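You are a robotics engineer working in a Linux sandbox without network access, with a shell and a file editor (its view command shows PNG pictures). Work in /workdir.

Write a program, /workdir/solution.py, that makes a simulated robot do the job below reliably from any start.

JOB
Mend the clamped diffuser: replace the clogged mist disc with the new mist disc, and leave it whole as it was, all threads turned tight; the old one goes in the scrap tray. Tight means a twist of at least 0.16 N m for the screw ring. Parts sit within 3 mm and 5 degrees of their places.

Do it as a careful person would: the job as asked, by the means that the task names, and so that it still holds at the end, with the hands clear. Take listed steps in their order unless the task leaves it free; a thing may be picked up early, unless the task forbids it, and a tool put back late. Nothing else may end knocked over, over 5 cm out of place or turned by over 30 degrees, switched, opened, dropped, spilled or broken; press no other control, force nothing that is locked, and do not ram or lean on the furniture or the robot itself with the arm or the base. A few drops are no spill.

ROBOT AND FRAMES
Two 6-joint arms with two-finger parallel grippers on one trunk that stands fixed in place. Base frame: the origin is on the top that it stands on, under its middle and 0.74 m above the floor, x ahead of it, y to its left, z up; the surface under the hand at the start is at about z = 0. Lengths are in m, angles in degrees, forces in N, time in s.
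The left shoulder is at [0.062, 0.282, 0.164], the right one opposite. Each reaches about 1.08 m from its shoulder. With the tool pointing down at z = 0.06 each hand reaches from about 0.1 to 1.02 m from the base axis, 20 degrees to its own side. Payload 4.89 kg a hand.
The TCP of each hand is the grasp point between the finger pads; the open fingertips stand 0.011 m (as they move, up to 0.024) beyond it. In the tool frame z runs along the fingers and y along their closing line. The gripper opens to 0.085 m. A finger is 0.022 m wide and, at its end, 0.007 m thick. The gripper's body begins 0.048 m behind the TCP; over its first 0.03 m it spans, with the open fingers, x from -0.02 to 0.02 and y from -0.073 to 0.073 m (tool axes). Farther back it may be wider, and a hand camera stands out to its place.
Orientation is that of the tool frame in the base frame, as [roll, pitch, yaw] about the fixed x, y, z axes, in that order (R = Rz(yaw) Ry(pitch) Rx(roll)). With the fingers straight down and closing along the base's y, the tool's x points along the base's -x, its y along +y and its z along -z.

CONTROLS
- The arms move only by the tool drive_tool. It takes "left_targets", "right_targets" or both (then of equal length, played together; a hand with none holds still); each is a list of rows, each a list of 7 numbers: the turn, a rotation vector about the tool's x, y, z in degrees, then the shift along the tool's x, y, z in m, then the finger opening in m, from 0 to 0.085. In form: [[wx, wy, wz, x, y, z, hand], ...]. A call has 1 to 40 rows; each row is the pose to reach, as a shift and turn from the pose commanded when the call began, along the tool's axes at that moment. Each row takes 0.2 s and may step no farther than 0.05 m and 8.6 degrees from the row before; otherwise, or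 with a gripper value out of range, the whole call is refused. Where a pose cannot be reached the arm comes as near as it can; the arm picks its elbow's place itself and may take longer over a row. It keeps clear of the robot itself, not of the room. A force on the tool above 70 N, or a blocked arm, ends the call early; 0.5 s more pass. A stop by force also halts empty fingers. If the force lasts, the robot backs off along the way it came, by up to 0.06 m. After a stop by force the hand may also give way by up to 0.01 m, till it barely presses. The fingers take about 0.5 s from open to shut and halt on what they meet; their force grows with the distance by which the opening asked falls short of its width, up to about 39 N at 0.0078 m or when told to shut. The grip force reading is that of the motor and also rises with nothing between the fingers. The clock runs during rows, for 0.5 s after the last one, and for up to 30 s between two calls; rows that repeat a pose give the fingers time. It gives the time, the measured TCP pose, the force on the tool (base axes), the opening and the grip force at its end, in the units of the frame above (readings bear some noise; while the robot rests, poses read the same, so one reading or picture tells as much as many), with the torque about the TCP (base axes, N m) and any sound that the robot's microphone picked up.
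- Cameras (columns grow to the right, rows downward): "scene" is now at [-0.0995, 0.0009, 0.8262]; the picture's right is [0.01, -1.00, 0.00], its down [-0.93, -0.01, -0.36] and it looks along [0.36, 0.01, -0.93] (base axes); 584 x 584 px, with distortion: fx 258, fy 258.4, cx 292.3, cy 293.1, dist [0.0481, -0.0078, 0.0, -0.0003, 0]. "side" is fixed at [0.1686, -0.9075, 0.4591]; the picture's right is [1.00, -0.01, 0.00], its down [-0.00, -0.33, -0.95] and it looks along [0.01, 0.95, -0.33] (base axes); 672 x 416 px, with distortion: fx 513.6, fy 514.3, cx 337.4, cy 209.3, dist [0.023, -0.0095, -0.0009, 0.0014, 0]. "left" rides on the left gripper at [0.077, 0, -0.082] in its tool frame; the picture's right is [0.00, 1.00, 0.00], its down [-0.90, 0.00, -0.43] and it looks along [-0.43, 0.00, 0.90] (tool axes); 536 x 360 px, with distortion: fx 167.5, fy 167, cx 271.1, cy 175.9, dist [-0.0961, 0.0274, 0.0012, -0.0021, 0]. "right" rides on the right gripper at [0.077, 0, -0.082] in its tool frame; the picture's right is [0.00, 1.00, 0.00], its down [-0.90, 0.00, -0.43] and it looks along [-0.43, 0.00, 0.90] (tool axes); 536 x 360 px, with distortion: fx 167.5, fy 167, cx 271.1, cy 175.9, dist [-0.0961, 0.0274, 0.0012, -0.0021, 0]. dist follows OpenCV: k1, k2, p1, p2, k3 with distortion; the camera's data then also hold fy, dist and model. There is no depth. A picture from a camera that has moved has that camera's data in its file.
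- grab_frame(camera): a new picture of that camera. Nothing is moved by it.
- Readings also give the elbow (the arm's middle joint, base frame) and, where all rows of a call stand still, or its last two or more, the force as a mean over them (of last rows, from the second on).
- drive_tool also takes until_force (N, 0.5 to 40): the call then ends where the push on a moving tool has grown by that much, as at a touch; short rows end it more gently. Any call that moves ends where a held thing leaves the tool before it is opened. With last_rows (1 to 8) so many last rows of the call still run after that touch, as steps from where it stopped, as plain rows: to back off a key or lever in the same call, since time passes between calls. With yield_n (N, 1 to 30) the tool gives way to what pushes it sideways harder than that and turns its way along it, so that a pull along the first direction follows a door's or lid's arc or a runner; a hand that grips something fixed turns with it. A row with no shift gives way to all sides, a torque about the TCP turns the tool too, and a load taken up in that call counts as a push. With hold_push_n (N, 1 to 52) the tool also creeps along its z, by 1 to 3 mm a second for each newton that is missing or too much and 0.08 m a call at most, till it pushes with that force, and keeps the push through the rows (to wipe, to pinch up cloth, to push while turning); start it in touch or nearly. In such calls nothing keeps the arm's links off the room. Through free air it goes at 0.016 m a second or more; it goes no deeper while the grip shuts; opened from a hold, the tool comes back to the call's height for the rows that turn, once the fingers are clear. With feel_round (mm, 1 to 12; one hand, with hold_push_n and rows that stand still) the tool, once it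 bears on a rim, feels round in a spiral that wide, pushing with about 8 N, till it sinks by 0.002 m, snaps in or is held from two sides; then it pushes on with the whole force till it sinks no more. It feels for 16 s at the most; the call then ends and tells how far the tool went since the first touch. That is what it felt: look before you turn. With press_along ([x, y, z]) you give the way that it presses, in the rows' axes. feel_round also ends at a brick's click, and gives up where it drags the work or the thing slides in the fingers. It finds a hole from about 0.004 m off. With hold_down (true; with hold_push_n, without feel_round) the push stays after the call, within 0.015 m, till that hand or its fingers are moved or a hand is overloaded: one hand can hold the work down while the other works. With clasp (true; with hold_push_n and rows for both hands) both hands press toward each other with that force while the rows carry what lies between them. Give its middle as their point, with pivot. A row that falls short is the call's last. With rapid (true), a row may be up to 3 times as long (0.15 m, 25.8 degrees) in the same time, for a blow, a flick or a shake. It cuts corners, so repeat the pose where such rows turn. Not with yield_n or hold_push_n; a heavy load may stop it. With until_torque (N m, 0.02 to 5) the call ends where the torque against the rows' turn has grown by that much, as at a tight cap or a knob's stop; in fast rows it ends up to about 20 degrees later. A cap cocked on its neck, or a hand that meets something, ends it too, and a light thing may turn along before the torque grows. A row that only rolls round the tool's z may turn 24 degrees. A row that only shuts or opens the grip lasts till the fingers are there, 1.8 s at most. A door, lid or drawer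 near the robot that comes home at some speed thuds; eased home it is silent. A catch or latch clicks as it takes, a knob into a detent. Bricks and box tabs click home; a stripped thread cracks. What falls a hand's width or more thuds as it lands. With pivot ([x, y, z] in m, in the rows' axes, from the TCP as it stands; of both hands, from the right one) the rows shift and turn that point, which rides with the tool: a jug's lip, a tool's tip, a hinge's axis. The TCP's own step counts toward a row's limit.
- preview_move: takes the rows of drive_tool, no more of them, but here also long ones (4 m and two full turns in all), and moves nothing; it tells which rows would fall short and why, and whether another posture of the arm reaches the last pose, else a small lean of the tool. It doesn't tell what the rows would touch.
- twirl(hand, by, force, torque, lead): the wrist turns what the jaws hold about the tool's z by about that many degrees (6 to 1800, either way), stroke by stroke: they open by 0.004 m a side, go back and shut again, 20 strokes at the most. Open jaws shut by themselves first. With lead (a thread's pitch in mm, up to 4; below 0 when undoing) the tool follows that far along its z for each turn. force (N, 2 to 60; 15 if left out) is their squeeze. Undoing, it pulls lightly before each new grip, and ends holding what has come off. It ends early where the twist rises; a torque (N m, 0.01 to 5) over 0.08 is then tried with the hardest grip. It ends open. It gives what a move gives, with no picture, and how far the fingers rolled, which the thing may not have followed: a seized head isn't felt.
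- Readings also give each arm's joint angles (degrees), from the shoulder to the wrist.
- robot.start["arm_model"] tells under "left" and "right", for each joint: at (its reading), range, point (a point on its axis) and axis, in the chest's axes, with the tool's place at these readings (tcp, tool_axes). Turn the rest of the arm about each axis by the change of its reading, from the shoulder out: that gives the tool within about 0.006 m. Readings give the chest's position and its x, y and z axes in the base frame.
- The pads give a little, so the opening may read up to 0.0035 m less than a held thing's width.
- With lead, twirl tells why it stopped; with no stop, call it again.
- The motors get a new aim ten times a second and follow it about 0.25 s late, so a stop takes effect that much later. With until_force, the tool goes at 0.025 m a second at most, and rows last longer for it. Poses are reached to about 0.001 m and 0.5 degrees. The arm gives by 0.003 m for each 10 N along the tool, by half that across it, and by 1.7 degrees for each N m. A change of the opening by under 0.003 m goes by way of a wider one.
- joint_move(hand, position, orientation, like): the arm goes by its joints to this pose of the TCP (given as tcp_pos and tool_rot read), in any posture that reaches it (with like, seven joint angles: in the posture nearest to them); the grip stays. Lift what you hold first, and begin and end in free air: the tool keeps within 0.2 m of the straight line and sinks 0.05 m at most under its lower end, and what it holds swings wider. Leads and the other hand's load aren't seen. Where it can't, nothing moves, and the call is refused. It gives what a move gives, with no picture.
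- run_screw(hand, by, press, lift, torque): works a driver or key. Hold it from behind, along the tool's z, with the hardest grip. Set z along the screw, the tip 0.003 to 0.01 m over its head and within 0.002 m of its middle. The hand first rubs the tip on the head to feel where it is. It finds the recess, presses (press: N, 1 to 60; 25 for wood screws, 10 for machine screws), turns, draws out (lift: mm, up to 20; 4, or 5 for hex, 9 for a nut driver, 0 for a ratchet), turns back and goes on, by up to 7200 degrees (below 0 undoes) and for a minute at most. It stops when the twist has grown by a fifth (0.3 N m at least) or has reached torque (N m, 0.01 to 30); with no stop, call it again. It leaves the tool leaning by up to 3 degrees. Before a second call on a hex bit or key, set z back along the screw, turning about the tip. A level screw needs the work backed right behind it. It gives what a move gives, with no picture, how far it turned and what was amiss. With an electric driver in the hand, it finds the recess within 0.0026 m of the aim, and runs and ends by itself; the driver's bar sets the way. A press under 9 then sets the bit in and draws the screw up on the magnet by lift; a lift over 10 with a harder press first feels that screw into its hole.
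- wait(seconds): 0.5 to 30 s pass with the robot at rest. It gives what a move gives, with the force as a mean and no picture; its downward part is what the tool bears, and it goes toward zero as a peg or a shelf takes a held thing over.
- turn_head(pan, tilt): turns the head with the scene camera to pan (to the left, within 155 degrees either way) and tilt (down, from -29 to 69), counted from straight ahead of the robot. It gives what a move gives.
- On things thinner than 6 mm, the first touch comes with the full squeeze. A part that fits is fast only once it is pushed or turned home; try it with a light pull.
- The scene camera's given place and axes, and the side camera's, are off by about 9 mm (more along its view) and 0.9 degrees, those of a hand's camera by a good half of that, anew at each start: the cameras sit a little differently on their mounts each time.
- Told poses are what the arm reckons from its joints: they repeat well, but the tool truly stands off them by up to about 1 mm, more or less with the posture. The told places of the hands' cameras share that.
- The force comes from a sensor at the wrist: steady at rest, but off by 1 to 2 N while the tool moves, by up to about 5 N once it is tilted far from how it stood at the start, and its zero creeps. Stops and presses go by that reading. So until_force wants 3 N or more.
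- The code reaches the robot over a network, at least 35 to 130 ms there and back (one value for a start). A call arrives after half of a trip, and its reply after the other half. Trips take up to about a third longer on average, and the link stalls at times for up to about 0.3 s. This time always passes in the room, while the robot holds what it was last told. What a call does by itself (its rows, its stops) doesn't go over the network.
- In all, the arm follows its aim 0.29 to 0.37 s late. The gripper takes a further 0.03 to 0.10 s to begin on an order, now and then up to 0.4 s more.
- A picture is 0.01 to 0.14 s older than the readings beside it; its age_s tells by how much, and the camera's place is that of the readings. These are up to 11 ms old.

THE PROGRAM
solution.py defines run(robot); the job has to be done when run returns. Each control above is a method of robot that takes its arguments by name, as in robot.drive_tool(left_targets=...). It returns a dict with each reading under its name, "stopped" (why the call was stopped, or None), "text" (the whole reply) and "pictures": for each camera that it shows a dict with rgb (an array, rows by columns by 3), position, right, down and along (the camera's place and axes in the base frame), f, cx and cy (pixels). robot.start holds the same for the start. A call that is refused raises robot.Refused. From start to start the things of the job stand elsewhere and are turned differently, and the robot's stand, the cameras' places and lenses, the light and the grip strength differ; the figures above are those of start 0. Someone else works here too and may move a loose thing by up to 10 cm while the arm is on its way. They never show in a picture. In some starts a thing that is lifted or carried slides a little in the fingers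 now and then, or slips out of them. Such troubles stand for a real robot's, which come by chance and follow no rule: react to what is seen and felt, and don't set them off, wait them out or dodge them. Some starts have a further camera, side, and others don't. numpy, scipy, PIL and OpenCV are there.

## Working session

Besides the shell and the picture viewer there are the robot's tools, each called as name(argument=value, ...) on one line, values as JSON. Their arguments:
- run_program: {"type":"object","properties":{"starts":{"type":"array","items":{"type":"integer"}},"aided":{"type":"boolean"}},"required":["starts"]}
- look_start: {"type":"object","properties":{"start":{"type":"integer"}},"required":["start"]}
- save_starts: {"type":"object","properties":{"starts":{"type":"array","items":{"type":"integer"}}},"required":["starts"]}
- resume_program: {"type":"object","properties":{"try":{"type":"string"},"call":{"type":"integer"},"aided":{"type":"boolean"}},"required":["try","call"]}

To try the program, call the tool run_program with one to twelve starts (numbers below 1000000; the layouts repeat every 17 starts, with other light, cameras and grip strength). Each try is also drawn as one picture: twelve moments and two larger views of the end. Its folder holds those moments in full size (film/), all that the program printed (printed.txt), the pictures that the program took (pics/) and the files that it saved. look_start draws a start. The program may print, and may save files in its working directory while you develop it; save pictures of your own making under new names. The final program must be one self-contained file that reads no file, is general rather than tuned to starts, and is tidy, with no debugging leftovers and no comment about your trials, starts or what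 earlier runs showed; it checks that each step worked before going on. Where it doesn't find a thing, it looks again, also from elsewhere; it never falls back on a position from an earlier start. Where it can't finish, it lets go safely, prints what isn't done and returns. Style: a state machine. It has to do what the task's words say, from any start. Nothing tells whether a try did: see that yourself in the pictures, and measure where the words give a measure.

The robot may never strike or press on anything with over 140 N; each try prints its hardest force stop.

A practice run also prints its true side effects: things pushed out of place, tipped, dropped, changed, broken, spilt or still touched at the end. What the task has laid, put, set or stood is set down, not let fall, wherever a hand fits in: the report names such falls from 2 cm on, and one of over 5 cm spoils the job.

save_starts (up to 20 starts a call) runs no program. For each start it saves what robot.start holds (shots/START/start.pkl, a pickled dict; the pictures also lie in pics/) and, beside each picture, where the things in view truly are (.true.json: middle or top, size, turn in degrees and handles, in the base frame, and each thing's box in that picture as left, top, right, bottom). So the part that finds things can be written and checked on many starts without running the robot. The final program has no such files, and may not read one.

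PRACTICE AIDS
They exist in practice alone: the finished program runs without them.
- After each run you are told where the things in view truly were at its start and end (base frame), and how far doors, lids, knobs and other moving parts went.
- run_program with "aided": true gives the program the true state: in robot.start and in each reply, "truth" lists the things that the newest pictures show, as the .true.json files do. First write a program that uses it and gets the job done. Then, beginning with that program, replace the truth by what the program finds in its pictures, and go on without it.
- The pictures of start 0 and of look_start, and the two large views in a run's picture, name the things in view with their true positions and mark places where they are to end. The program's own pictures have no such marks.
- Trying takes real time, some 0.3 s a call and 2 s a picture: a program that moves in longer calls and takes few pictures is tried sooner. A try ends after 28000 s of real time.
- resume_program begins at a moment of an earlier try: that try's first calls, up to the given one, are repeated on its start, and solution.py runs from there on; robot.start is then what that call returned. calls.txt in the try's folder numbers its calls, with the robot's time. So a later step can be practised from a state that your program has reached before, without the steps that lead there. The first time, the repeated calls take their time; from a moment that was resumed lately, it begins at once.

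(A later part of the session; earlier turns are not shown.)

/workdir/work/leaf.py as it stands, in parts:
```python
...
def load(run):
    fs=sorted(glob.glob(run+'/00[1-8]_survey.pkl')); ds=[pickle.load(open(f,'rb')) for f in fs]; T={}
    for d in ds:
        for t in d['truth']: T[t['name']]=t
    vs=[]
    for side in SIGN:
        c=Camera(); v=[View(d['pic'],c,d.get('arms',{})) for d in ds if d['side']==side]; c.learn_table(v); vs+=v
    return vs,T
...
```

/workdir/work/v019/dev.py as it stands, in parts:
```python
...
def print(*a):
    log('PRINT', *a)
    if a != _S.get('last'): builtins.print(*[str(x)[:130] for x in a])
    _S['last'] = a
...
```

```bash
cd /workdir/work; cat p5_job.py
```

```text
# ----------------------------------------------------------------------- job

OUTWARD = (95, 70, 120, 45, 145, 20)
VIEWPOINTS = ((0.42, 0.22, 0.38, (0, -140)), (0.21, 0.13, 0.35, (-115, -10)))
LEANS = (0, -12, 12, -24, 24, LEAN_DOWN, LEAN_UP)
NO_ROOM, MOST_TRIES = 1.0, 8


class Job:
    """The states of the job; each can be entered again and returns the next one."""

    def __init__(self, robot):
        self.robot = robot
        self.room = Room()
        self.hands = {side: Hand(robot, side, self.room) for side in SIGN}
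        self.hand = self.hands["left"]
        self.favoured = "left"
        self.diffuser = None
        self.tray = None
        self.places = {}
        self.yaws = {}
        self.surveys = 0
        self.searches = Counter()
        self.ring_is_on = True

    # ---- what is known about the things

    def seat(self, part):
        return Place(self.diffuser + part.seat * UP)

    def note_place(self, part, place):
        self.places[part] = place
        top = place.foot[2] + part.waist + part.depth(-place.axis)
        self.room.posts[part.name] = (*place.foot[:2], part.span if place.tilt % 180 else part.radius, top)

    def forget_place(self, part):
        self.places.pop(part, None)
        self.room.posts.pop(part.name, None)

    def note_diffuser(self, foot):
        self.diffuser = foot
        self.room.posts.update(plate=(*foot[:2], 0.072, 0.008), clamp=(*foot[:2], 0.058, 0.04),
                               body=(*foot[:2], 0.043, NECK_TOP))

    def note_tray(self, middle):
        self.tray = Place(middle + TRAY_FLOOR * UP)
        self.room.posts["tray"] = (*middle[:2], 1.15 * TRAY_RADIUS, TRAY_RIM)

    def beneath(self, foot):
        """The names of the things that stand at this very place."""
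        return [name for name, (x, y, _, _) in self.room.posts.items() if np.hypot(x - foot[0], y - foot[1]) < 0.015]

    # ---- looking

    def survey(self):
        """Views from high up by both hands, from other points each time."""
        aside = 0.05 * min(self.surveys, 1) * level(137.0 * self.surveys)
        self.surveys += 1
        self.rest_arms({hand: 20 for hand in sorted(self.hands.values(), key=lambda h: -SIGN[h.side] * h.position[1])})
        views = []
        for hand in self.hands.values():
            sign, taken = SIGN[hand.side], []
            for x, y, z, wrists in VIEWPOINTS:
                for wrist in wrists:
                    hand.travel(upright(hand.side, aside + [x, sign * y, z], sign * wrist))
                    taken.append(hand.look())
            hand.rest(OUTWARD[0])
            if hand.camera.table_colour is None:
                hand.camera.learn_table(taken)
            views += taken
        return views

    def look_around(self, middle):
        """Views to all sides by the working hand, from where there is room for them."""
        hand, views = self.hand, []
        poses = np.array([upright(hand.side, middle, wrist) for wrist in (0, -115, 115)])
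        for pose in poses[self.room.clearance(hand.side, poses, WIDE_OPEN) > 0.006]:
            with suppress(Trouble):
                hand.travel(pose)
                hand.grip(WIDE_OPEN)
                views.append(hand.look())
        return views

    def viewpoints(self, part, floor):
        """Up to four near poses with room and a clear view of a point of the floor, from different sides."""
        side = self.hand.side
        poses = np.array([hover_pose(part, grasp_pose(part, Place(floor), heading(side, floor) + wrist, lean), gap)
                          for gap in (0.055, 0.1, 0.16) for lean in (0, -24, 24, 48) for wrist in range(-150, 151, 20)])
        eyes, target = poses[:, :3] + tool_frame(poses) @ EYE, floor + part.radius * UP
        usable = (self.room.clearance(side, poses, WIDE_OPEN) > 0.008) & self.room.in_sight(eyes, target)
        drawbacks = 3 * np.linalg.norm(eyes - target, axis=1) + 0.006 * np.abs(poses[:, 4])
        sights, apart, chosen = unit(eyes - target), 0.6 * usable, []
        while len(chosen) < 4 and apart.max() > 0.2:
            best = np.argmax(np.where(apart > 0.2, apart - drawbacks, -np.inf))
            chosen.append(poses[best])
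            apart = np.minimum(apart, np.linalg.norm(sights - sights[best], axis=1))
        return sorted(chosen, key=lambda pose: pose[3], reverse=bool(self.hand.pose[3] > heading(side, floor)))

    def examine(self, part, floor):
        """The place of a part near a point of its floor, or None; unless it stands upright, several views tell."""
        _, place = self.hover(part, Place(floor), SURE)
        if place and place.on_table:
            return place
        hand, views = self.hand, []
        for pose in self.viewpoints(part, floor):
            with suppress(Trouble):
                hand.travel(pose)
                hand.grip(WIDE_OPEN)
                views.append(hand.look())
        if len(views) < 2:
            return None
        place, quality = recognise(views, part, floor)
        too_deep = not place.on_table and not place.tilt and place.foot[2] < part.seat - 0.002
        return place if quality > RECOGNISED and not too_deep else None

    def search(self, part):
        """Finds a missing part: first from afar, then closely wherever it seems to be."""
        self.searches[part] += 1
        middles = [np.r_[self.hand.position[:2], 0.2], self.diffuser + 0.28 * UP, None, None]
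        for middle in middles if self.searches[part] <= MOST_TRIES else []:
            for floor in self.room.sightings(self.survey() if middle is None else self.look_around(middle), part)[:3]:
                with suppress(Trouble):
                    if place := self.examine(part, floor):
                        return place
        raise Lost(f"the {part.name} is lost")

    def wrists_round(self, z, count):
        """Evenly spread wrist angles with most room for the working hand at height z over the diffuser."""
        hand = self.hand
        sets = [first + np.arange(count) * 90.0 for first in np.arange(-160.0, 161 - 90 * (count - 1), 5)]
        gaps = [self.room.clearance(hand.side, [upright(hand.side, self.diffuser + z * UP, wrist) for wrist in wrists],
                                    hand.opening, ignore=self.beneath(self.diffuser)).min() for wrists in sets]
        return sets[np.argmax(np.minimum(gaps, AMPLE) - 1e-5 * np.abs(np.mean(sets, axis=1)))]

    def calibrate(self):
        """Calibrates the working hand's camera; the hand then knows the diffuser's place exactly."""
        hand = self.hand
        hand.grip(WIDE_OPEN)
        hand.travel(upright(hand.side, self.diffuser + 0.25 * UP))
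        views = [hand.look()]
        guess, _ = locate(views, BODY, self.diffuser, LEVEL, (0.035, 0.035))
        for wrist in self.wrists_round(0.18, 4):
            hand.travel(upright(hand.side, guess + 0.18 * UP, wrist))
            views.append(hand.look())
        foot, quality = calibrate(views, guess)
        if quality < SEEN:
            hand.camera.mount = np.zeros(6)
            raise Trouble("the diffuser is not where it seemed to be")
        hand.diffuser = foot

    def inspect(self, part):
        """How far a part stands off its seat, seen from two sides; None if it is not there."""
        hand, views = self.hand, []
        seat = hand.diffuser + part.seat * UP
        z = part.seat + part.height + 0.045
        poses = [upright(hand.side, hand.diffuser + z * UP, wrist) for wrist in self.wrists_round(z, 2)]
        for pose in sorted(poses, key=lambda pose: abs(pose[3] - hand.pose[3])):
            hand.travel(pose)
            views.append(hand.look())
        foot, quality = locate(views, part.circles, seat + 0.004 * UP, np.eye(3), (0.005, 0.005, 0.008))
        if quality < SEEN or part is NEW_DISC and views[0].faces_right(foot + part.waist * UP, UP) < -0.3:
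            return None
        self.note_place(part, Place(foot))
        return foot - seat

    # ---- choosing hands, poses and spots

    def roomiest(self, side, part, place, leans=(0,), outward=None):
        """The best pose for holding a part at a place, and its merit: the room that it leaves, less drawbacks.

        The yaw that held an upright part there before is preferred, so that it comes back unturned.
        """
        hand, facing = self.hands[side], heading(side, place.foot)
        former = self.yaws.get((part, place.on_table)) if place.yaw is None else place.yaw
        yaws = facing + np.arange(-150, 151, 15) + (0 if former is None else (former - facing + 7.5) % 15 - 7.5)
        if place.yaw is not None:
            yaws = yaws[(yaws - place.yaw + 1) % (90 if abs(place.tilt - 90) < 35 else 180) < 2]
        poses = np.array([grasp_pose(part, place, yaw, lean) for lean in leans for yaw in yaws])
        other = None if outward is None else resting_pose(OTHER[side], outward)
        below, above = (self.room.clearance(side, way, 2 * part.radius + SLACK, None, self.beneath(place.foot), other)
                        for way in (poses, [hover_pose(part, pose) for pose in poses]))
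        gaps = np.minimum(below, above)
        twist = np.abs(poses[:, 3] - facing - (hand.pose[3] - heading(side, hand.pose)) / 2)
        merits = np.minimum(gaps, AMPLE) - 2e-5 * twist - 3e-4 * np.abs(poses[:, 4])
        merits -= 0.05 * np.array([place.regrasps(*pose[3:]) for pose in poses])
        merits -= 0.15 * (gaps < 0) + 2 * NO_ROOM * ((below < -0.008) | (above < -0.002))
        if former is not None and not place.tilt:
            merits += 0.01 * (gaps > 0.003) * ((poses[:, 3] - former + 1) % 360 < 2)
        for failed in hand.unreached:
            if np.linalg.norm(failed[:2] - place.foot[:2]) < 0.04 + 0.002 * abs(failed[4]):
                merits -= 0.006 + 0.04 * (np.abs(poses[:, 3:] - failed[3:]) < [35, 6]).all(1)
        return poses[merits.argmax()], merits.max()

    def favour(self, part, goal):
        """Favours the hand with more room for a part at goal, or else the one nearer to the diffuser."""
        self.favoured = max(SIGN, key=lambda side: self.roomiest(side, part, goal, outward=OUTWARD[0])[1]
                            + 0.007 * (SIGN[side] * self.diffuser[1] > 0))

    @staticmethod
    def rest_arms(outwards):
        """Brings both arms to rest, in the given order or else the other way round."""
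        first, second = outwards
        with suppress(Trouble):
            first.rest(outwards[first])
        second.rest(outwards[second])
        first.rest(outwards[first])

    def use(self, side, outward=OUTWARD[0]):
        """Makes a hand the working one, with the other arm turned out of its way."""
        hand, other = self.hands[side], self.hands[OTHER[side]]
        if hand.diffuser is None and outward != OUTWARD[0]:
            self.use(side)
        if other.outward != outward:
            self.rest_arms({hand: hand.outward or 20, other: outward})
        self.hand = hand
        if hand.diffuser is None:
            self.calibrate()

    def choose_grasp(self, part, place):
        """Takes the hand with most room at a part for the working one, and gives its grasp."""
        choices = []
        for side in SIGN:
            for rank, outward in enumerate(OUTWARD):
                pose, merit = self.roomiest(side, part, place, LEANS if place.on_table else (0,), outward)
                choices.append((merit - 0.0005 * rank - 0.007 * (side != self.favoured), merit, side, outward, pose))
        _, merit, side, outward, pose = max(choices, key=lambda choice: choice[0])
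        if merit < -NO_ROOM:
            self.forget_place(part)
            raise Trouble(f"no hand has room to take the {part.name}")
        self.use(side, outward)
        return pose

    def free_spot(self):
        """A place and pose for the load on a bare spot near the diffuser, where it can be taken up again."""
        hand, part = self.hand, self.hand.load
        tilt, lean = best_rest(hand.skew)
        spots = self.room.points[::2, ::2, 0].reshape(-1, 3)
        gaps = np.minimum(self.room.bare[::2, ::2].ravel(), self.room.distance(spots + 0.005 * UP))
        gaps -= part.span if tilt else part.radius
        merits = np.minimum(gaps, 0.045) - 0.12 * np.linalg.norm(spots - self.diffuser, axis=1)
        choices = []
        for index in [index for index in np.argsort(-merits) if gaps[index] > 0.012][:80]:
            place = Place.lying(part, spots[index], tilt)
            pose, merit = self.roomiest(hand.side, part, place, (lean,))
            if tilt % 180:
                place = replace(place, yaw=pose[3] + hand.swivel)
            _, later = self.roomiest(self.favoured, part, place, (LEAN_UP, LEAN_DOWN) if tilt else (0,), OUTWARD[0])
            choices.append((merits[index] + merit + later, place, pose))
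        if not choices:
            raise Trouble(f"there is no free spot for the {part.name}")
        return max(choices, key=lambda choice: choice[0])[1:]

    # ---- handling parts

    def hover(self, part, expected, least=SEEN):
        """Looks from just above for a part; gives the grasp for the expected place, and the place seen, if any."""
        pose = self.choose_grasp(part, expected)
        hand = self.hand
        hand.rise(expected.foot[2] + part.height + 0.03)
        hand.grip(2 * part.radius + SLACK)
        hand.travel(hover_pose(part, pose))
        return pose, hand.see(part, expected, 0.03, least)

    def descend(self, part, place, pose, look_again):
        """Brings the open fingers down round a part; draws them back if they meet something or it has gone."""
        hand = self.hand
        hand.follow([hover_pose(part, pose)])
        if not hand.follow([pose], 0.005, until_force=2 * TOUCH):
            hand.unreached.append(pose)
        elif not look_again or hand.see(part, place, 0.003, GLIMPSED):
            return True
        hand.follow([hover_pose(part, pose)], 0.01)
        return False

    def reach(self, part):
        """Brings the open fingers round a part, wherever it has got to; gives its place."""
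        for attempt in range(5):
            missing = part not in self.places
            if missing:
                self.note_place(part, self.search(part))
            expected = self.places[part]
            pose, seen = self.hover(part, expected)
            if not seen and not missing:
                self.forget_place(part)
                continue
            place = seen or expected
            self.note_place(part, place)
            look_again = place.on_table and not place.tilt and not missing and attempt == 0
            if (np.linalg.norm(place.foot - expected.foot) < 0.012
                    and self.descend(part, place, grasp_pose(part, place, *pose[3:]), look_again)):
                return place
        raise Trouble(f"the fingers did not get round the {part.name}")

    def lift(self, part, place):
        """Shuts the fingers on a part and lifts it clear of its place."""
        hand, foot = self.hand, place.foot
        hand.skew, hand.swivel = place.skew(*hand.pose[3:]), place.swivel(hand.pose[3])
        hand.girth = part.height if hand.swivel else 2 * part.radius
        hand.grip(hand.girth - SQUEEZE)
        self.forget_place(part)
        if not hand.grips:
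            raise Trouble(f"the fingers missed the {part.name}")
        hand.load = part
        hand.hold = (foot + part.waist * UP - hand.position) @ hand.frame * [1, 0, 1]
        self.yaws.setdefault((part, place.on_table), hand.pose[3])
        top = max([foot[2], *[self.room.posts[name][3] for name in self.beneath(foot)]])
        if not hand.follow([shifted(hand.pose, (top - foot[2] + (0.035 if place.tilt else 0.02)) * UP)], 0.008):
            raise Trouble(f"the {part.name} did not come free")

    def take(self, part, goal):
        """Gets a part upright into a hand that has room at goal, setting it down in between if need be."""
        self.favour(part, goal)
        for _ in range(6):
            if self.hand.load is not part:
                self.lift(part, self.reach(part))
            side = self.hand.side
            if abs(self.hand.skew) < 3 and (side == self.favoured or self.roomiest(side, part, goal)[1] > 0.002):
                return
            self.set_aside()
        raise Trouble(f"the {part.name} could not be brought to its place")

    def let_go(self, place):
        hand, part = self.hand, self.hand.load
        hand.load = None
        hand.grip(2 * part.radius + SLACK)
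        self.note_place(part, place)
        self.yaws[part, place.on_table] = hand.pose[3]
        hand.follow([hover_pose(part, hand.pose)], 0.01)

    def set_down(self, place, pose):
        """Lowers the load onto a surface and lets go."""
        hand, part = self.hand, self.hand.load
        hand.travel(shifted(pose, 0.016 * UP))
        hand.lower(0.026)
        if hand.position[2] > pose[2] + 0.012:
            self.room.posts[f"thing at {place.foot}"] = (*place.foot[:2], 0.02, hand.position[2] - pose[2])
            raise Trouble(f"something is under the {part.name}")
        self.let_go(place)

    def set_aside(self):
        self.set_down(*self.free_spot())

    def insert(self, part, rest):
        """Brings a part down onto the diffuser until its foot is at height rest, and lets go."""
        self.take(part, Place(self.diffuser + rest * UP))
        hand = self.hand
        goal = Place(hand.diffuser + rest * UP)
        top = max(self.room.posts[name][3] for name in self.beneath(self.diffuser))
        pose, _ = self.roomiest(hand.side, part, goal)
        hand.travel(shifted(pose, (top + 0.016 - rest) * UP))
        self.places[part] = goal
        hand.watch_load()
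        for _ in range(2):
            hand.follow([np.r_[hand.position + hand.diffuser + (top + 0.005) * UP - hand.load_foot, pose[3:]]], 0.004)
        hand.lower(top + 0.005 - rest + 0.007)
        hand.watch_load()
        if hand.load_foot[2] > rest + 0.002:
            hand.drive(np.zeros((3, 6)), hold_push_n=8, feel_round=3)
            hand.watch_load()
        self.let_go(Place(hand.load_foot))

    def require_seated(self, part):
        offset = self.inspect(part)
        if offset is None or np.linalg.norm(offset[:2]) > 0.0025 or abs(offset[2]) > 0.002:
            raise Trouble(f"the {part.name} does not sit in its place")

    def undo_ring(self):
        """Unscrews the ring and lifts it off."""
        place = self.reach(RING)
        hand = self.hand
        for _ in range(4):
            if not place.on_table:
                hand.twirl(-1260)
            if place.on_table or "come off" in hand.stopped:
                self.ring_is_on = False
                self.lift(RING, place if place.on_table else Place(hand.position - RING.grasp * UP))
                return
        raise Trouble("the screw ring does not come off")

    # ---- states

    def find_things(self):
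        """finding the diffuser, the tray and the new disc"""
        for hand in self.hands.values():
            hand.rise(0.33)
        views = self.survey()
        diffusers = likely_places(views, "white", BODY_RADIUS, 0.1)
        trays = likely_places(views, "red", TRAY_RADIUS, TRAY_RIM / 2)
        for view in views:
            self.room.carve(view)
        if not diffusers or not trays:
            raise Trouble("the diffuser or the tray was not seen")
        self.note_diffuser(diffusers[0])
        self.note_tray(trays[0])
        self.note_place(CHIMNEY, self.seat(CHIMNEY))
        discs = likely_places(views, NEW_DISC.colour, NEW_DISC.radius, 0.7 * NEW_DISC.height)
        for foot in [foot for foot in discs if np.linalg.norm(foot - self.diffuser) < FAR][:1]:
            self.note_place(NEW_DISC, Place(foot))
        self.room.map_clutter()
        self.favour(CHIMNEY, self.seat(CHIMNEY))
        self.use(self.favoured)
        self.note_diffuser(self.hand.diffuser)
        for part in (CHIMNEY, RING, OLD_DISC):
            self.note_place(part, self.seat(part))
        return self.remove_chimney

    def remove_chimney(self):
        """taking off the chimney"""
        self.take(CHIMNEY, self.seat(CHIMNEY))
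        self.set_aside()
        return self.remove_ring

    def remove_ring(self):
        """unscrewing the ring"""
        if self.ring_is_on:
            self.undo_ring()
        self.take(RING, self.seat(RING))
        self.set_aside()
        return self.scrap_old_disc

    def scrap_old_disc(self):
        """putting the clogged disc in the scrap tray"""
        self.take(OLD_DISC, self.tray)
        hand = self.hand
        for _ in range(3):
            pose, _ = self.roomiest(hand.side, OLD_DISC, self.tray)
            hand.travel(shifted(pose, 0.08 * UP))
            trays = likely_places([hand.look()], "red", TRAY_RADIUS, TRAY_RIM / 2)
            if not trays:
                self.set_aside()
                for middle in likely_places(self.survey(), "red", TRAY_RADIUS, TRAY_RIM / 2)[:1]:
                    self.note_tray(middle)
                raise Trouble("the tray is not where it was")
            if np.linalg.norm(trays[0][:2] - self.tray.foot[:2]) < 0.02:
                break
            self.note_tray(trays[0])
        self.set_down(self.tray, pose)
        if not hand.see(OLD_DISC, self.tray, 0.02):
            raise Trouble("the clogged disc is not seen in the tray")
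        return self.insert_new_disc

    def insert_new_disc(self):
        """putting in the new disc"""
        self.insert(NEW_DISC, NEW_DISC.seat)
        self.require_seated(NEW_DISC)
        return self.set_on_ring

    def set_on_ring(self):
        """setting the ring on its thread"""
        if self.ring_is_on:
            self.undo_ring()
        self.insert(RING, RING.seat + THREAD_LENGTH)
        offset = self.inspect(RING)
        if offset is None or np.linalg.norm(offset[:2]) > 0.003 or not -0.002 < offset[2] < THREAD_LENGTH + 0.003:
            raise Trouble("the screw ring does not rest on its thread")
        return self.tighten_ring

    def tighten_ring(self):
        """tightening the ring"""
        place = self.reach(RING)
        hand = self.hand
        if place.tilt or np.linalg.norm((place.foot - hand.diffuser)[:2]) > 0.004:
            return self.set_on_ring
        self.ring_is_on = True
        hand.follow([shifted(hand.pose, (hand.diffuser - hand.position) * [1, 1, 0])])
        stops = 0
        for _ in range(6):
            hand.twirl(1260, torque=TIGHT)
            stops = stops + 1 if "torque asked for" in hand.stopped else 0
            if stops == 2:
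                break
        hand.follow([hover_pose(RING, hand.pose)], 0.01)
        offset = self.inspect(RING)
        if offset is None or stops < 2 or abs(offset[2]) > 0.002:
            return self.set_on_ring
        return self.replace_chimney

    def replace_chimney(self):
        """putting back the chimney"""
        self.insert(CHIMNEY, CHIMNEY.seat)
        self.require_seated(CHIMNEY)
        return None

    # ---- running

    def free_hand(self):
        """After trouble: draws back from whatever the fingers are at, keeping a load."""
        hand = self.hand
        with suppress(Trouble, self.robot.Refused):
            if not hand.load:
                hand.grip(min(max(hand.opening, hand.width + SLACK), WIDE_OPEN))
            hand.rise(min(hand.position[2] + 0.03, HIGH_Z))

    def withdraw(self):
        """Sets down what is still held and takes the hands clear."""
        for _ in range(3):
            with suppress(Trouble, self.robot.Refused):
                if self.hand.load:
                    self.set_aside()
                self.hand.rest(20)
                return
            self.free_hand()

    def run(self):
        states = [self.find_things, self.remove_chimney, self.remove_ring, self.scrap_old_disc,
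                  self.insert_new_disc, self.set_on_ring, self.tighten_ring, self.replace_chimney]
        state, tries = states[0], Counter()
        while state and tries[state] < MOST_TRIES:
            tries[state] += 1
            try:
                state = state()
            except (Trouble, Lost, self.robot.Refused) as trouble:
                print(f"While {state.__doc__}: {trouble}.")
                self.free_hand()
                if isinstance(trouble, Lost):
                    break
        self.withdraw()
        if state:
            print("Not done: " + "; ".join(left.__doc__ for left in states[states.index(state):]) + ".")
        else:
            print("The diffuser is mended.")


def run(robot):
    Job(robot).run()
```

```bash
cd /workdir/work; cat dev.py inject.py lib.py merit.py leaf2.py blk3.py; ls ../runs | tail -30
```

```text
# ==== dev hooks
import pickle, time, sys, traceback, builtins
np.set_printoptions(suppress=True, linewidth=200, precision=4)
_LOG = open('log.txt', 'w'); _S = {'clock': 0, 'n': 0, 'truth': {}}
def log(*a): builtins.print('%5.0f' % _S['clock'], *a, file=_LOG, flush=True)
def print(*a):
    log('PRINT', *a)
    if a != _S.get('last'): builtins.print(*[str(x)[:130] for x in a])
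    _S['last'] = a
def _r(x):
    if isinstance(x, Part): return x.name
    if isinstance(x, Place): return 'P%s t%.0f y%s' % (x.foot.round(4), x.tilt, x.yaw and round(x.yaw))
    if isinstance(x, np.ndarray): return str(x.round(4))
    if isinstance(x, (tuple, list)): return '(' + ', '.join(_r(y) for y in x[:6]) + ')'
    if isinstance(x, float): return '%.4f' % x
    if isinstance(x, (View, Circle)): return '.'
    return getattr(x, '__name__', None) or str(x)
def _wrap(owner, name, args=True):
    f = getattr(owner, name)
    def g(self, *a, **k):
        t = time.process_time()
        try: r = f(self, *a, **k)
        except Trouble as e: log(name, _r(a), 'TROUBLE', e); raise
        log(name, getattr(self, 'side', ''), _r(a) if args else '', '->', _r(r), 'cpu%.1f' % (time.process_time() - t)); return r
    g.__doc__ = f.__doc__; g.__name__ = name; setattr(owner, name, g)
for _n in ('inspect', 'choose_grasp', 'free_spot', 'search', 'examine', 'lift', 'find_things', 'remove_chimney', 'remove_ring', 'scrap_old_disc', 'insert_new_disc', 'set_on_ring', 'tighten_ring', 'replace_chimney'):
    if hasattr(Job, _n): _wrap(Job, _n)
_note = Hand.note
def _note2(self, reply):
    _S['clock'] = reply.get('clock', 0); self.reply = reply
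    snd = [l for l in reply.get('text', '').split('\n') if 'sound' in l.lower() or 'feel' in l.lower() or 'felt' in l.lower()]
    if reply.get('stopped') or snd: log('   stop', self.side, reply.get(f'{self.side}_tcp_pos'), reply.get(f'{self.side}_ft_force'), reply.get(f'{self.side}_opening'), (reply.get('stopped') or '').replace('the force on the tool changed by as much as was asked','touch').split('; the comm')[0][:150], reply.get('fingers rolled', ''), str(snd)[:300] if snd else '')
    _note(self, reply)
Hand.note = _note2
_follow = Hand.follow
def _follow2(self, corners, step=0.035, **k):
    r = _follow(self, corners, step, **k); e = self.pose - corners[-1]
    if not r and not self.stopped or (r and np.linalg.norm(e[:3]) > 0.005): log('   follow', self.side, r, corners[-1], 'err', e, [l[:250] for l in self.reply['text'].split('\n') if 'short' in l or 'reach' in l])
    return r
Hand.follow = _follow2
_look = Hand.look
def _look2(self):
    r = self.robot.grab_frame(camera=self.side); _S['n'] += 1; tag = sys._getframe(1).f_code.co_name
    pickle.dump({'pic': r['pictures'][self.side], 'side': self.side, 'truth': r.get('truth', []), 'arms': dict(self.room.arms), 'mount': self.camera.mount.copy(), 'table': self.camera.table_colour, 'load': self.load and self.load.name, 'hold': self.hold, 'pose': self.pose, 'diffuser': self.diffuser}, open('%03d_%s.pkl' % (_S['n'], tag), 'wb'))
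    for t in r.get('truth', []):
        if 'centre' in t and t['name'] in ('mist disc', 'clogged mist disc', 'screw ring', 'diffuser chimney', 'scrap tray'):
            v = (t['centre'], t.get('tilt')); o = _S['truth'].get(t['name'])
            if o is None or np.linalg.norm(np.subtract(o[0], v[0])) > 0.0005: log('      truth', _S['n'], t['name'], v)
            _S['truth'][t['name']] = v
    return View(r['pictures'][self.side], self.camera, self.room.arms)
Hand.look = _look2
_locate = locate
def locate(views, circles, foot, ways, extents, axis=UP):
    r = _locate(views, circles, foot, ways, extents, axis)
    if sys._getframe(1).f_code.co_name != '<listcomp>' and len(extents) < 3 or len(views) > 1: log('   locate', _S['n'], sys._getframe(1).f_code.co_name, r[0], 'd', ((r[0] - foot) * 1000).round(1), 'q%.2f' % r[1])
    return r
_cal = calibrate
def calibrate(views, guess):
    r = _cal(views, guess); log('   calib', r[0], 'q%.2f' % r[1], (views[0].camera.mount * 1000).round(1)); return r
_rec = recognise
def recognise(views, part, floor):
    r = _rec(views, part, floor); log('   recognise', len(views), _r(r)); return r
_sight = Room.sightings
def _sight2(self, views, part):
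    r = _sight(self, views, part); log('   sightings', _S['n'], r[:4].round(2).tolist()); return r
Room.sightings = _sight2
_route = Room.route
def _route2(self, side, start, goal, opening, load=None):
    r = _route(self, side, start, goal, opening, load)
    if r is None:
        log('   NOROUTE', side, start, goal, 'other', self.arms[OTHER[side]], self.clearance(side, [start, goal], opening, load))
        pickle.dump(dict(clutter=self.clutter.astype(np.float16), posts=self.posts, arms=self.arms, args=(side, start, goal, opening, load and load.name)), open('noroute%d.pk' % _S['clock'], 'wb'))
    return r
Room.route = _route2
def run(robot):
    job = _S['job'] = Job(robot)
    try: job.run()
    except Exception: log(traceback.format_exc()); builtins.print(traceback.format_exc()[-300:])
    pickle.dump({'clutter': job.room.clutter.astype(np.float16), 'bare': job.room.bare, 'posts': job.room.posts}, open('room.pk', 'wb'))

_travel = Hand.travel
def _travel2(self, goal):
    job = _S['job']; part = self.load
    if 'rng' not in _S:
        rng = _S['rng'] = np.random.default_rng(int(self.robot.start['pictures']['scene']['rgb'].astype(np.int64).sum()) + 1)
        _S['plan'] = {[CHIMNEY, RING, OLD_DISC, NEW_DISC][i] for i in rng.choice(4, 2, replace=False, p=[.2, .36, .16, .28])}
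    rng = _S['rng']
    if part in _S['plan']:
        _S['plan'].discard(part)
        for _ in range(60):
            lean = rng.choice([-38, 50, 50]); z = rng.uniform(0.035, 0.09)
            xy = self.diffuser[:2] + rng.uniform(0.07, 0.15) * level(rng.uniform(0, 360))[:2]
            if job.room.distance(np.r_[xy, 0.03][None])[0] < part.radius or sample(job.room.bare.astype(np.float32), ((xy - job.room.CORNER[:2]) / 0.01)[::-1]) < 0.03: continue
            pose, merit = job.roomiest(self.side, part, Place(np.r_[xy, z]), (lean,))
            if merit + 0.05 + 3e-4 * abs(lean) > 0.004: break
        _travel(self, pose)
        self.load = None; self.opening = min(2 * part.radius + 0.025, 0.085)
        self.drive([[0] * 6] * 3); log('DROP', part.name, pose)
        self.follow([hover_pose(part, self.pose)])
        raise Trouble('TEST DROP ' + part.name)
    _travel(self, goal)
Hand.travel = _travel2
exec(''.join(open('/workdir/work/'+f).read() for f in ('p0_head.py','p1_parts.py','p2_geom.py','p3_vision.py','p4_hand.py','p5_job.py')))
PARTS={p.name:p for p in (CHIMNEY,RING,OLD_DISC,NEW_DISC)}
def view_of(d):
    c=Camera(); c.table_colour=d['table']; c.mount=d['mount']; return View(d["pic"],c,d["arms"])
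from lib import *
import pickle,glob,re,sys
np.set_printoptions(suppress=True,precision=3,linewidth=200)
class R:
    start={f'{s}_{k}':v for s in SIGN for k,v in dict(tcp_pos=[0.5,0.3*SIGN[s],0.4],tool_rot=[180,0,180],opening=0.085).items()}
    start.update({f'{s}_joint angles':[0]*7 for s in SIGN})
def job_of(run):
    d=pickle.load(open(run+'/room.pk','rb')); j=Job(R()); j.room.clutter=d['clutter'].astype(float); j.room.bare=d['bare']
    j.room.posts={k:v for k,v in d['posts'].items() if k in('plate','clamp','body','tray')}; j.diffuser=np.r_[d['posts']['body'][:2],0]
    j.tray=Place(np.r_[d['posts']['tray'][:2],TRAY_FLOOR]); j.use=lambda side,outward:setattr(j,'chosen',(side,outward))
    return j,d
if __name__=='__main__':
  for run in sorted(glob.glob('../runs/019_start*')+glob.glob('../runs/015_start*')):
    j,d=job_of(run); j.favour(CHIMNEY,j.seat(CHIMNEY)); out=[run[8:],j.diffuser[:2],j.favoured]
    for p in (CHIMNEY,RING,OLD_DISC):
        out.append([float(j.roomiest(s,p,j.seat(p),outward=95)[1].round(3)) for s in SIGN])
    out.append([float(j.roomiest(s,OLD_DISC,j.tray,outward=95)[1].round(3)) for s in SIGN])
    m=re.search(r'\(new disc, P\[([-\d. ]+)\]',open(run+'/log.txt').read()) or re.search(r'choose_grasp.*new disc.*?\[([-\d. ]+)\]',open(run+'/log.txt').read())
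    if m:
        pl=Place(np.array(m[1].split(),float)); j.note_place(NEW_DISC,pl); pose=j.choose_grasp(NEW_DISC,pl); out+=[pose,j.chosen,j.roomiest(j.chosen[0],NEW_DISC,pl,LEANS,j.chosen[1])[1].round(3)]
    print(*out)
from leaf import *
from multiprocessing import Pool
def build(vs,T,posts,margin,mode):
    room=Room(); room.posts=posts
    for view in vs:
        if margin is None: room.carve(view); continue
        free=cv2.distanceTransform(view.table.astype(np.uint8),cv2.DIST_L2,3)
        pts=room.points[~room.empty]
        need=1.5+np.minimum(pts[:,2],margin)*view.focal[0]/np.maximum((pts-view.position)@view.axes[2],0.02)
        room.empty[~room.empty]=sample(free,view.project(pts))>need
        ground=room.points[:,:,0]; table=ndimage.binary_erosion(view.table).astype(np.float32)
        room.covered|=(sample(1-table,view.project(ground))>0.5)&~view.hidden_by_arms(ground)
    self=room
    bare = self.empty[:, :, 0]
    patches, _ = ndimage.label(ndimage.binary_opening(bare, iterations=2))
    seen = (patches == 1 + np.argmax(np.bincount(patches.ravel(), minlength=2)[1:])).astype(np.uint8)
    top = cv2.fillConvexPoly(seen, cv2.convexHull(cv2.findNonZero(seen)), 1) > 0
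    posts = [(0.0, 0.0, 0.05, 1.0), *[(*base, 0.08, 1.0) for base in ARM_BASE.values()], *self.posts.values()]
    known = np.minimum.reduce([post_distance(self.points[:, :, 0], *post) for post in posts]) < 0.035
    footprint = ndimage.binary_opening(top & self.covered & ~bare & ~known, iterations=2)
    beyond = ~top & (post_distance(self.points[:, :, 0], *self.posts["body"]) > FAR)
    H=np.minimum(np.cumprod(~self.empty, axis=2).sum(2) * self.CELL, TALLEST) if mode=='col' else TALLEST
    heights=ndimage.maximum_filter(np.maximum(H*footprint,TABLE_RIM*beyond),size=7)
    filled = (self.points[..., 2] < heights[..., None] - 1e-6) & ~self.empty
    if mode=='con': lab,_=ndimage.label(filled); filled=np.isin(lab,np.unique(lab[:,:,0])[1:])
    if mode=='cone':
        for k in range(1,34): filled[:,:,k]&=ndimage.binary_dilation(filled[:,:,k-1],np.ones((3,3)))
    if mode=='plus':
        for k in range(1,34): filled[:,:,k]&=ndimage.binary_dilation(filled[:,:,k-1])
    self.clutter = self.CELL * (ndimage.distance_transform_edt(~filled) - 0.5); self.bare = self.CELL * ndimage.distance_transform_edt(bare)
    return room
VAR=[(0.003,'cone'),(0.006,'cone'),(0.003,'plus'),(0.006,'plus'),(0.009,'plus')]
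def one(run):
    vs,T=load(run); j,d=job_of(run); out=[]
    if 'leaflet' not in T: return run,None
    S=sheet(T['leaflet'],0.148)[2:]
    for m,mode in VAR:
        room=build(vs,T,dict(j.room.posts),m,mode); room.arms=j.room.arms; j.room=room
        g=ndimage.map_coordinates(room.clutter,np.moveaxis((S-room.CORNER)/0.01,-1,0),order=1,cval=1.0)
        mer=min(max(j.roomiest(s,p,pl,outward=95)[1] for s in SIGN) for p,pl in((CHIMNEY,j.seat(CHIMNEY)),(OLD_DISC,j.tray)))
        nd=max(j.roomiest(s,NEW_DISC,Place(np.array(T['mist disc']['centre'])*[1,1,0]),LEANS,o)[1] for s in SIGN for o in (95,145)) if 'mist disc' in T else np.nan
        out.append((g.max()*1000,(room.clutter[45:100,30:130]<0).sum()/1000,mer*1000,nd*1000))
        #np.save('/tmp/c_%s_%s_%s.npy'%(run[8:],m,mode),room.clutter.astype(np.float16))
    return run,np.array(out)
if __name__=='__main__':
  runs=sorted({r.split('_')[1]:r for r in sorted(glob.glob('../runs/01[4-9]_start*')+glob.glob('../runs/020_start*')) if os.path.exists(r+'/008_survey.pkl')}.values())
  with Pool(2) as P:
    for run,o in P.imap(one,runs):
        if o is not None: print(run[8:].ljust(12),' | '.join('%3.0f %2.0f %3.0f %3.0f'%tuple(x) for x in o),flush=True)
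from lib import *
import re,glob
np.set_printoptions(suppress=True,precision=3,linewidth=200)
for f in sorted(glob.glob('../runs/020_*/log.txt')):
  for l in open(f):
    m=re.search(r'follow (\w+) False \[([^\]]*)\] err \[([^\]]*)\].*would meet the (r|o)',l)
    if not m: continue
    side=m[1]; pose=np.array(m[2].split(),float)+np.array(m[3].split(),float); out=[]
    for op in (0.042,0.064):
        c,r,_=arm_balls(side,pose,op); c=c[0]; g=mast_distance(c)-r; i=g.argmin(); out+=['mast',int(i),c[i],round(float(g[i]),3)]
    G=cdist(c[25:],c[:12])-r[25:,None]-r[:12]; i,j=np.unravel_index(G.argmin(),G.shape); out+=['self',int(i+25),int(j),round(float(G.min()),3)]
    out+=['hand',round(float(G[9:].min()),3),'base',round(float((post_distance(c[25:],*ARM_BASE[side],0.076,0.1)-r[25:]).min()),3)]
    print(f[8:-8],side,m[4],pose,*out)
for d in (0.258,0.27,0.3):
  for z in (0.03,0.11,0.18,0.25,0.4):
    c,r,_=arm_balls('left',upright('left',[0.06+d,0.42,z]),0.064); c=c[0]; G=cdist(c[25:],c[:12])-r[25:,None]-r[:12]; print(d,z,G[:9].min().round(3),G[9:].min().round(3))
018_start3
018_start4
018_start5
018_start6
018_start7
018_start9
019_start0
019_start1
019_start12
019_start2
019_start27
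019_start28
019_start3
019_start4
019_start5
019_start6
019_start7
019_start9
020_start0
020_start10
020_start11
020_start12
020_start13
020_start2
020_start30
020_start37
020_start39
020_start5
020_start7
020_start8
```

```bash
cd /workdir/work; cat rec2.py; cat sight3.py; cat leaf3.py; mkdir -p v020; cp p*.py dev.py inject.py v020/
```

```text
import sys,time
from lib import *
from fall import cases
from multiprocessing import Pool
def one(c):
    part=PARTS[c['name']]; t=np.array(c['truth']['centre']); views=[view_of(d) for d in c['near']]
    out=[]
    for k in range(int(sys.argv[3])):
        rng=np.random.default_rng(k); near=t+np.r_[rng.uniform(-1,1,2)*0.7*part.radius,0]
        near[2]=0.08 if t[2]>0.07 else 0
        pl,q=recognise(views,part,near); a=pl.axis; w=pl.foot+part.waist*UP
        mid=w+(part.height/2-part.waist)*a
        out.append('%3.0f/%3.1f/%.2f'%(pl.tilt,np.linalg.norm(mid-t)*1000,q))
    return '%s %-12s n%d tilt %3d: '%(c['run'][-11:],c['name'],len(views),c['truth']['tilt'])+'  '.join(out)
if __name__=='__main__':
    cs=[c for c in cases(sys.argv[1]) if c['near'] and c['name'] in sys.argv[2].split(',')]
    cs.sort(key=lambda c:c['name'])
    with Pool(2) as p: print('\n'.join(p.map(one,cs,1)))
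from sight import *
import lib,inspect as I
src=open('p2_geom.py').read(); a=src.index('    def sightings'); b=src.index('    def distance')
import textwrap; exec(textwrap.dedent(src[a:b]).replace('return floors[peaks][np.argsort(-scores[peaks])]','return floors[peaks][np.argsort(-scores[peaks])],np.sort(scores[peaks])[::-1],scores'))
rows=[]
for run,k in (('015_start36',0),('015_start38',0),('015_start39',0),('015_start40',0)):
    run='/workdir/runs/'+run; room,_,_=room_of(run); room.posts=P(run+'/room.pk')['posts']; room.posts.pop('screw ring',None)
    ds=[P(f) for f in sorted(glob.glob(run+'/*_look_around.pkl'))[k:k+3]]
    for n in list(room.posts):
        if n=='chimney':
            c=[x['centre'] for d in ds for x in d['truth'] if x['name']=='diffuser chimney' and 'centre' in x]
            if c: room.posts[n]=(*c[0][:2],0.03,0.064)
    t=np.array([x['centre'] for d in ds for x in d['truth'] if x['name']=='screw ring' and 'centre' in x][-1])
    f,s,sc=sightings(room,[view_of(d) for d in ds],RING); print(run,t,np.c_[f,s][:6].round(2).tolist())
    ims=[]; g=np.linspace(-.2,.2,320); X=np.stack(np.meshgrid(t[0]-g,t[1]-g,[0.016],indexing='ij'),-1)[:,:,0]
    for d in ds:
        v=view_of(d); im=sample(v.rgb,v.project(X))[:,:,::-1].copy(); cv2.circle(im,(160,160),24,(0,255,255),1); ims.append(im)
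    while len(ims)<3: ims.append(ims[0]*0)
    ij=np.clip(np.round((X[...,:2]-room.CORNER[:2])/0.01).astype(int),0,[119,159])
    m=np.stack([sc[ij[...,0],ij[...,1]]*400.]*3,-1); cv2.circle(m,(160,160),24,(0,255,255),1)
    rows.append(np.hstack(ims+[m]))
cv2.imwrite('v.png',np.clip(np.vstack(rows),0,255).astype(np.uint8))
from leaf2 import *
ims=[]
for run in ('020_start30','015_start34','015_start40'):
  run='../runs/'+run; vs,T=load(run); j,d=job_of(run); row=[]
  for m in (0.003,0.006,0.012):
    room=build(vs,T,dict(j.room.posts),m,'con'); room.arms=j.room.arms; j.room=room
    print(run,m,[[round(float(j.roomiest(s,p,pl,outward=95)[1]),3) for s in SIGN] for p,pl in((CHIMNEY,j.seat(CHIMNEY)),(OLD_DISC,j.tray))])
    f=room.clutter<0; h=(f*np.arange(1,35)).max(2)*0.01
    im=cv2.applyColorMap((h/0.3*255).clip(0,255).astype(np.uint8),cv2.COLORMAP_JET); im[h==0]=255
    im=cv2.resize(im[::-1,::-1],None,fx=4,fy=4,interpolation=cv2.INTER_NEAREST)
    P=lambda x,y:(int((0.8-y)*400)-2,int((0.7-x)*400)-2)
    for n,(x,y,r,t) in j.room.posts.items(): cv2.circle(im,P(x,y),int(r*400),(0,0,0),1)
    S=sheet(T['leaflet'],0.148)
    for p in np.r_[S[0],S[-1],S[:,0],S[:,-1]]: cv2.circle(im,P(*p[:2]),1,(0,0,0),-1)
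    row.append(im[30:330,60:560])
  ims.append(np.hstack(row))
cv2.imwrite('v.png',np.vstack(ims))
```

```bash
cd /workdir/work; python3 blk3.py | cut -c1-220 | head -50; cat leaf.py | head -30; cat fall.py
```

```text
020_start10 left r [  0.132   0.208   0.043  17.136 -40.   ] mast 40 [0.01  0.17  0.064] 0.095 mast 40 [0.01  0.17  0.064] 0.095 self 30 4 0.019 hand 0.108 base 0.081
020_start2 left r [   0.022    0.099    0.089 -219.547   49.9  ] mast 46 [0.014 0.076 0.081] 0.016 mast 46 [0.005 0.069 0.084] 0.009 self 30 2 0.024 hand 0.114 base 0.077
020_start30 left r [-0.044 -0.27   0.05   0.484 50.1  ] mast 12 [-0.001  0.106  0.484] 0.049 mast 12 [-0.001  0.106  0.484] 0.049 self 30 11 0.272 hand 0.387 base 0.482
020_start39 left r [ 0.179  0.202  0.133 37.483 50.   ] mast 12 [-0.077  0.249  0.56 ] 0.165 mast 12 [-0.077  0.249  0.56 ] 0.165 self 47 2 0.014 hand 0.014 base 0.12
020_start5 left r [ 0.174  0.331  0.11   5.474 48.1  ] mast 12 [-0.02   0.243  0.573] 0.172 mast 12 [-0.02   0.243  0.573] 0.172 self 42 2 0.024 hand 0.024 base 0.032
020_start7 right r [ 0.053  0.059  0.044 74.64  23.8  ] mast 46 [0.029 0.061 0.033] 0.006 mast 46 [0.019 0.065 0.037] 0.007 self 30 9 0.254 hand 0.306 base 0.347
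020_start7 right r [ 0.053  0.059  0.041 74.641 23.9  ] mast 46 [0.03  0.06  0.031] 0.006 mast 46 [0.019 0.065 0.034] 0.007 self 30 9 0.254 hand 0.306 base 0.346
020_start7 right r [ 0.053  0.06   0.042 74.641 23.9  ] mast 46 [0.029 0.061 0.031] 0.007 mast 46 [0.019 0.066 0.035] 0.007 self 30 9 0.254 hand 0.306 base 0.347
020_start7 right r [ 0.053  0.056  0.035 74.778 23.9  ] mast 46 [0.029 0.057 0.024] 0.003 mast 46 [0.019 0.062 0.028] 0.004 self 30 9 0.252 hand 0.305 base 0.342
020_start7 right r [ 0.053  0.056  0.035 74.778 23.9  ] mast 46 [0.029 0.057 0.024] 0.003 mast 46 [0.019 0.062 0.028] 0.004 self 30 9 0.252 hand 0.305 base 0.342
0.258 0.03 0.03 0.05
0.258 0.11 0.087 0.052
0.258 0.18 0.139 0.086
0.258 0.25 0.187 0.137
0.258 0.4 0.26 0.224
0.27 0.03 0.04 0.063
0.27 0.11 0.093 0.065
0.27 0.18 0.143 0.097
0.27 0.25 0.189 0.146
0.27 0.4 0.261 0.229
0.3 0.03 0.065 0.096
0.3 0.11 0.11 0.098
0.3 0.18 0.154 0.125
0.3 0.25 0.197 0.169
0.3 0.4 0.264 0.242
from merit import *
import os
def load(run):
    fs=sorted(glob.glob(run+'/00[1-8]_survey.pkl')); ds=[pickle.load(open(f,'rb')) for f in fs]; T={}
    for d in ds:
        for t in d['truth']: T[t['name']]=t
    vs=[]
    for side in SIGN:
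        c=Camera(); v=[View(d['pic'],c,d.get('arms',{})) for d in ds if d['side']==side]; c.learn_table(v); vs+=v
    return vs,T
def sheet(t,depth=0.125,n=(22,15)):
    c=np.array(t['centre'])*[1,1,0]; a=level(t['yaw']); b=level(t['yaw']+90)
    if b@(c-[0.1,0,0])<0 and abs(c[0])>0.2: b=-b
    u,v=np.meshgrid(np.linspace(-0.21,0.21,n[0]),np.linspace(0,1,n[1]))
    return c+u[...,None]*a+(v*depth-0.0965)[...,None]*b+(v*0.265)[...,None]*UP
if __name__=='__main__':
    vs,T=load('../runs/'+sys.argv[1]); ims=[]
    for v in vs:
        im=v.rgb.astype(np.uint8)[...,::-1].copy(); S=sheet(T['leaflet'])
        for p in v.project(np.r_[S[0],S[-1],S[:,0],S[:,-1]]): cv2.circle(im,tuple(int(x) for x in p),2,(0,0,255),-1)
        ims.append(im)
    cv2.imwrite('v.png',np.vstack([np.hstack(ims[i:i+3]) for i in (0,5)]))
import glob,pickle,os,numpy as np,cv2,re
from cam import proj
NAMES = {'chimney': 'diffuser chimney', 'screw ring': 'screw ring', 'clogged disc': 'clogged mist disc', 'new disc': 'mist disc'}
def P(f): return pickle.load(open(f,'rb'))
def cases(pat='017_*'):
    out=[]
    for run in sorted(glob.glob('/workdir/runs/'+pat),key=lambda r:(r.split('/')[-1][:3],int(r.split('start')[1]))):
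        for name in NAMES:
            k=name.replace(' ','')
            far=[P(f) for f in sorted(glob.glob(f'{run}/*_far-{k}.pkl'))]; near=[P(f) for f in sorted(glob.glob(f'{run}/*_near-{k}.pkl'))]
            if not far: continue
            t=None
            for d in far+near:
                for x in d['truth']:
                    if x['name']==NAMES[name] and 'centre' in x: t=x
            out.append(dict(run=run,name=name,far=far,near=near,truth=t))
    return out
if __name__=='__main__':
    import sys
    rows=[]
    for c in cases(sys.argv[1]):
        if c['name'] not in sys.argv[2].split(',') or not c['near']: continue
        ims=[]
        for d in c['near']:
            u=proj(d['pic'],c['truth']['centre'])[0]; r=45 if c['name']=='chimney' else 32 if 'ring' in c['name'] else 22
            im=cv2.getRectSubPix(d['pic']['rgb'][:,:,::-1].copy(),(2*r,2*r),tuple(map(float,u)))
            ims.append(cv2.resize(im,(190,190),interpolation=cv2.INTER_CUBIC))
        while len(ims)<3: ims.append(ims[0]*0)
        row=np.hstack(ims); cv2.putText(row,c['run'].split('start')[1]+' t%d'%c['truth']['tilt'],(3,15),0,0.55,(0,0,255),2); rows.append(row)
    if len(rows)%2: rows.append(rows[0]*0)
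    cv2.imwrite(sys.argv[3],np.vstack([np.hstack(rows[i:i+2]) for i in range(0,len(rows),2)]))
```

```bash
cd /workdir/work; grep -n -B8 -A3 "would meet" ../runs/020_start30/log.txt | cut -c1-330 | head -40; python3 - <<'E'
import pickle,glob
d=pickle.load(open(sorted(glob.glob('../runs/020_start30/*.pkl'))[0],'rb')); print(d.keys())
E
```

```text
83-  553 examine (new disc, [0.03 0.05 0.  ]) TROUBLE no hand has room to take the new disc
84-  565 choose_grasp  (new disc, P[-0.07 -0.28  0.  ] t0 yNone) -> [  -0.0566   -0.2756    0.0297 -161.7002  -40.    ] cpu0.5
85-  579    locate 52 see [-0.0617 -0.3083  0.    ] d [  8.3 -28.3   0. ] q0.13
86-  600    recognise 4 (P[-0.0865 -0.2704  0.0086] t75 y-180, 0.5340)
87-  600 examine  (new disc, [-0.07 -0.28  0.  ]) -> P[-0.0865 -0.2704  0.0086] t75 y-180 cpu5.1
88-  600 search  (new disc) -> P[-0.0865 -0.2704  0.0086] t75 y-180 cpu6.1
89-  600 choose_grasp  (new disc, P[-0.0865 -0.2704  0.0086] t75 y-180) -> [-0.0666 -0.2702  0.0303  0.4594 50.    ] cpu0.1
90-  607    locate 57 see [-0.0919 -0.2454  0.0153] d [-14.1  24.9   0. ] q0.34
91:  610    follow left False [-0.0666 -0.2702  0.0303  0.4594 50.    ] err [0.0225 0.0002 0.0196 0.0242 0.1   ] ["left hand out of reach, approached as far as the arm can: row 1 (row 1: the arm would meet the robot's body; short by 0.005 m and 0.0 degrees)"]
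92-  611 choose_grasp  (new disc, P[-0.0865 -0.2704  0.0086] t75 y-180) -> [-0.0666 -0.2702  0.0303  0.4594 50.    ] cpu0.1
93-  614    locate 58 see [-0.0919 -0.2504  0.0153] d [-14.1  19.9   0. ] q0.40
94-  634    sightings 61 [[-0.08, 0.38, 0.0], [0.6, -0.53, 0.0]]
dict_keys(['pic', 'side', 'truth', 'arms', 'mount', 'table', 'load', 'hold', 'pose', 'diffuser'])
```

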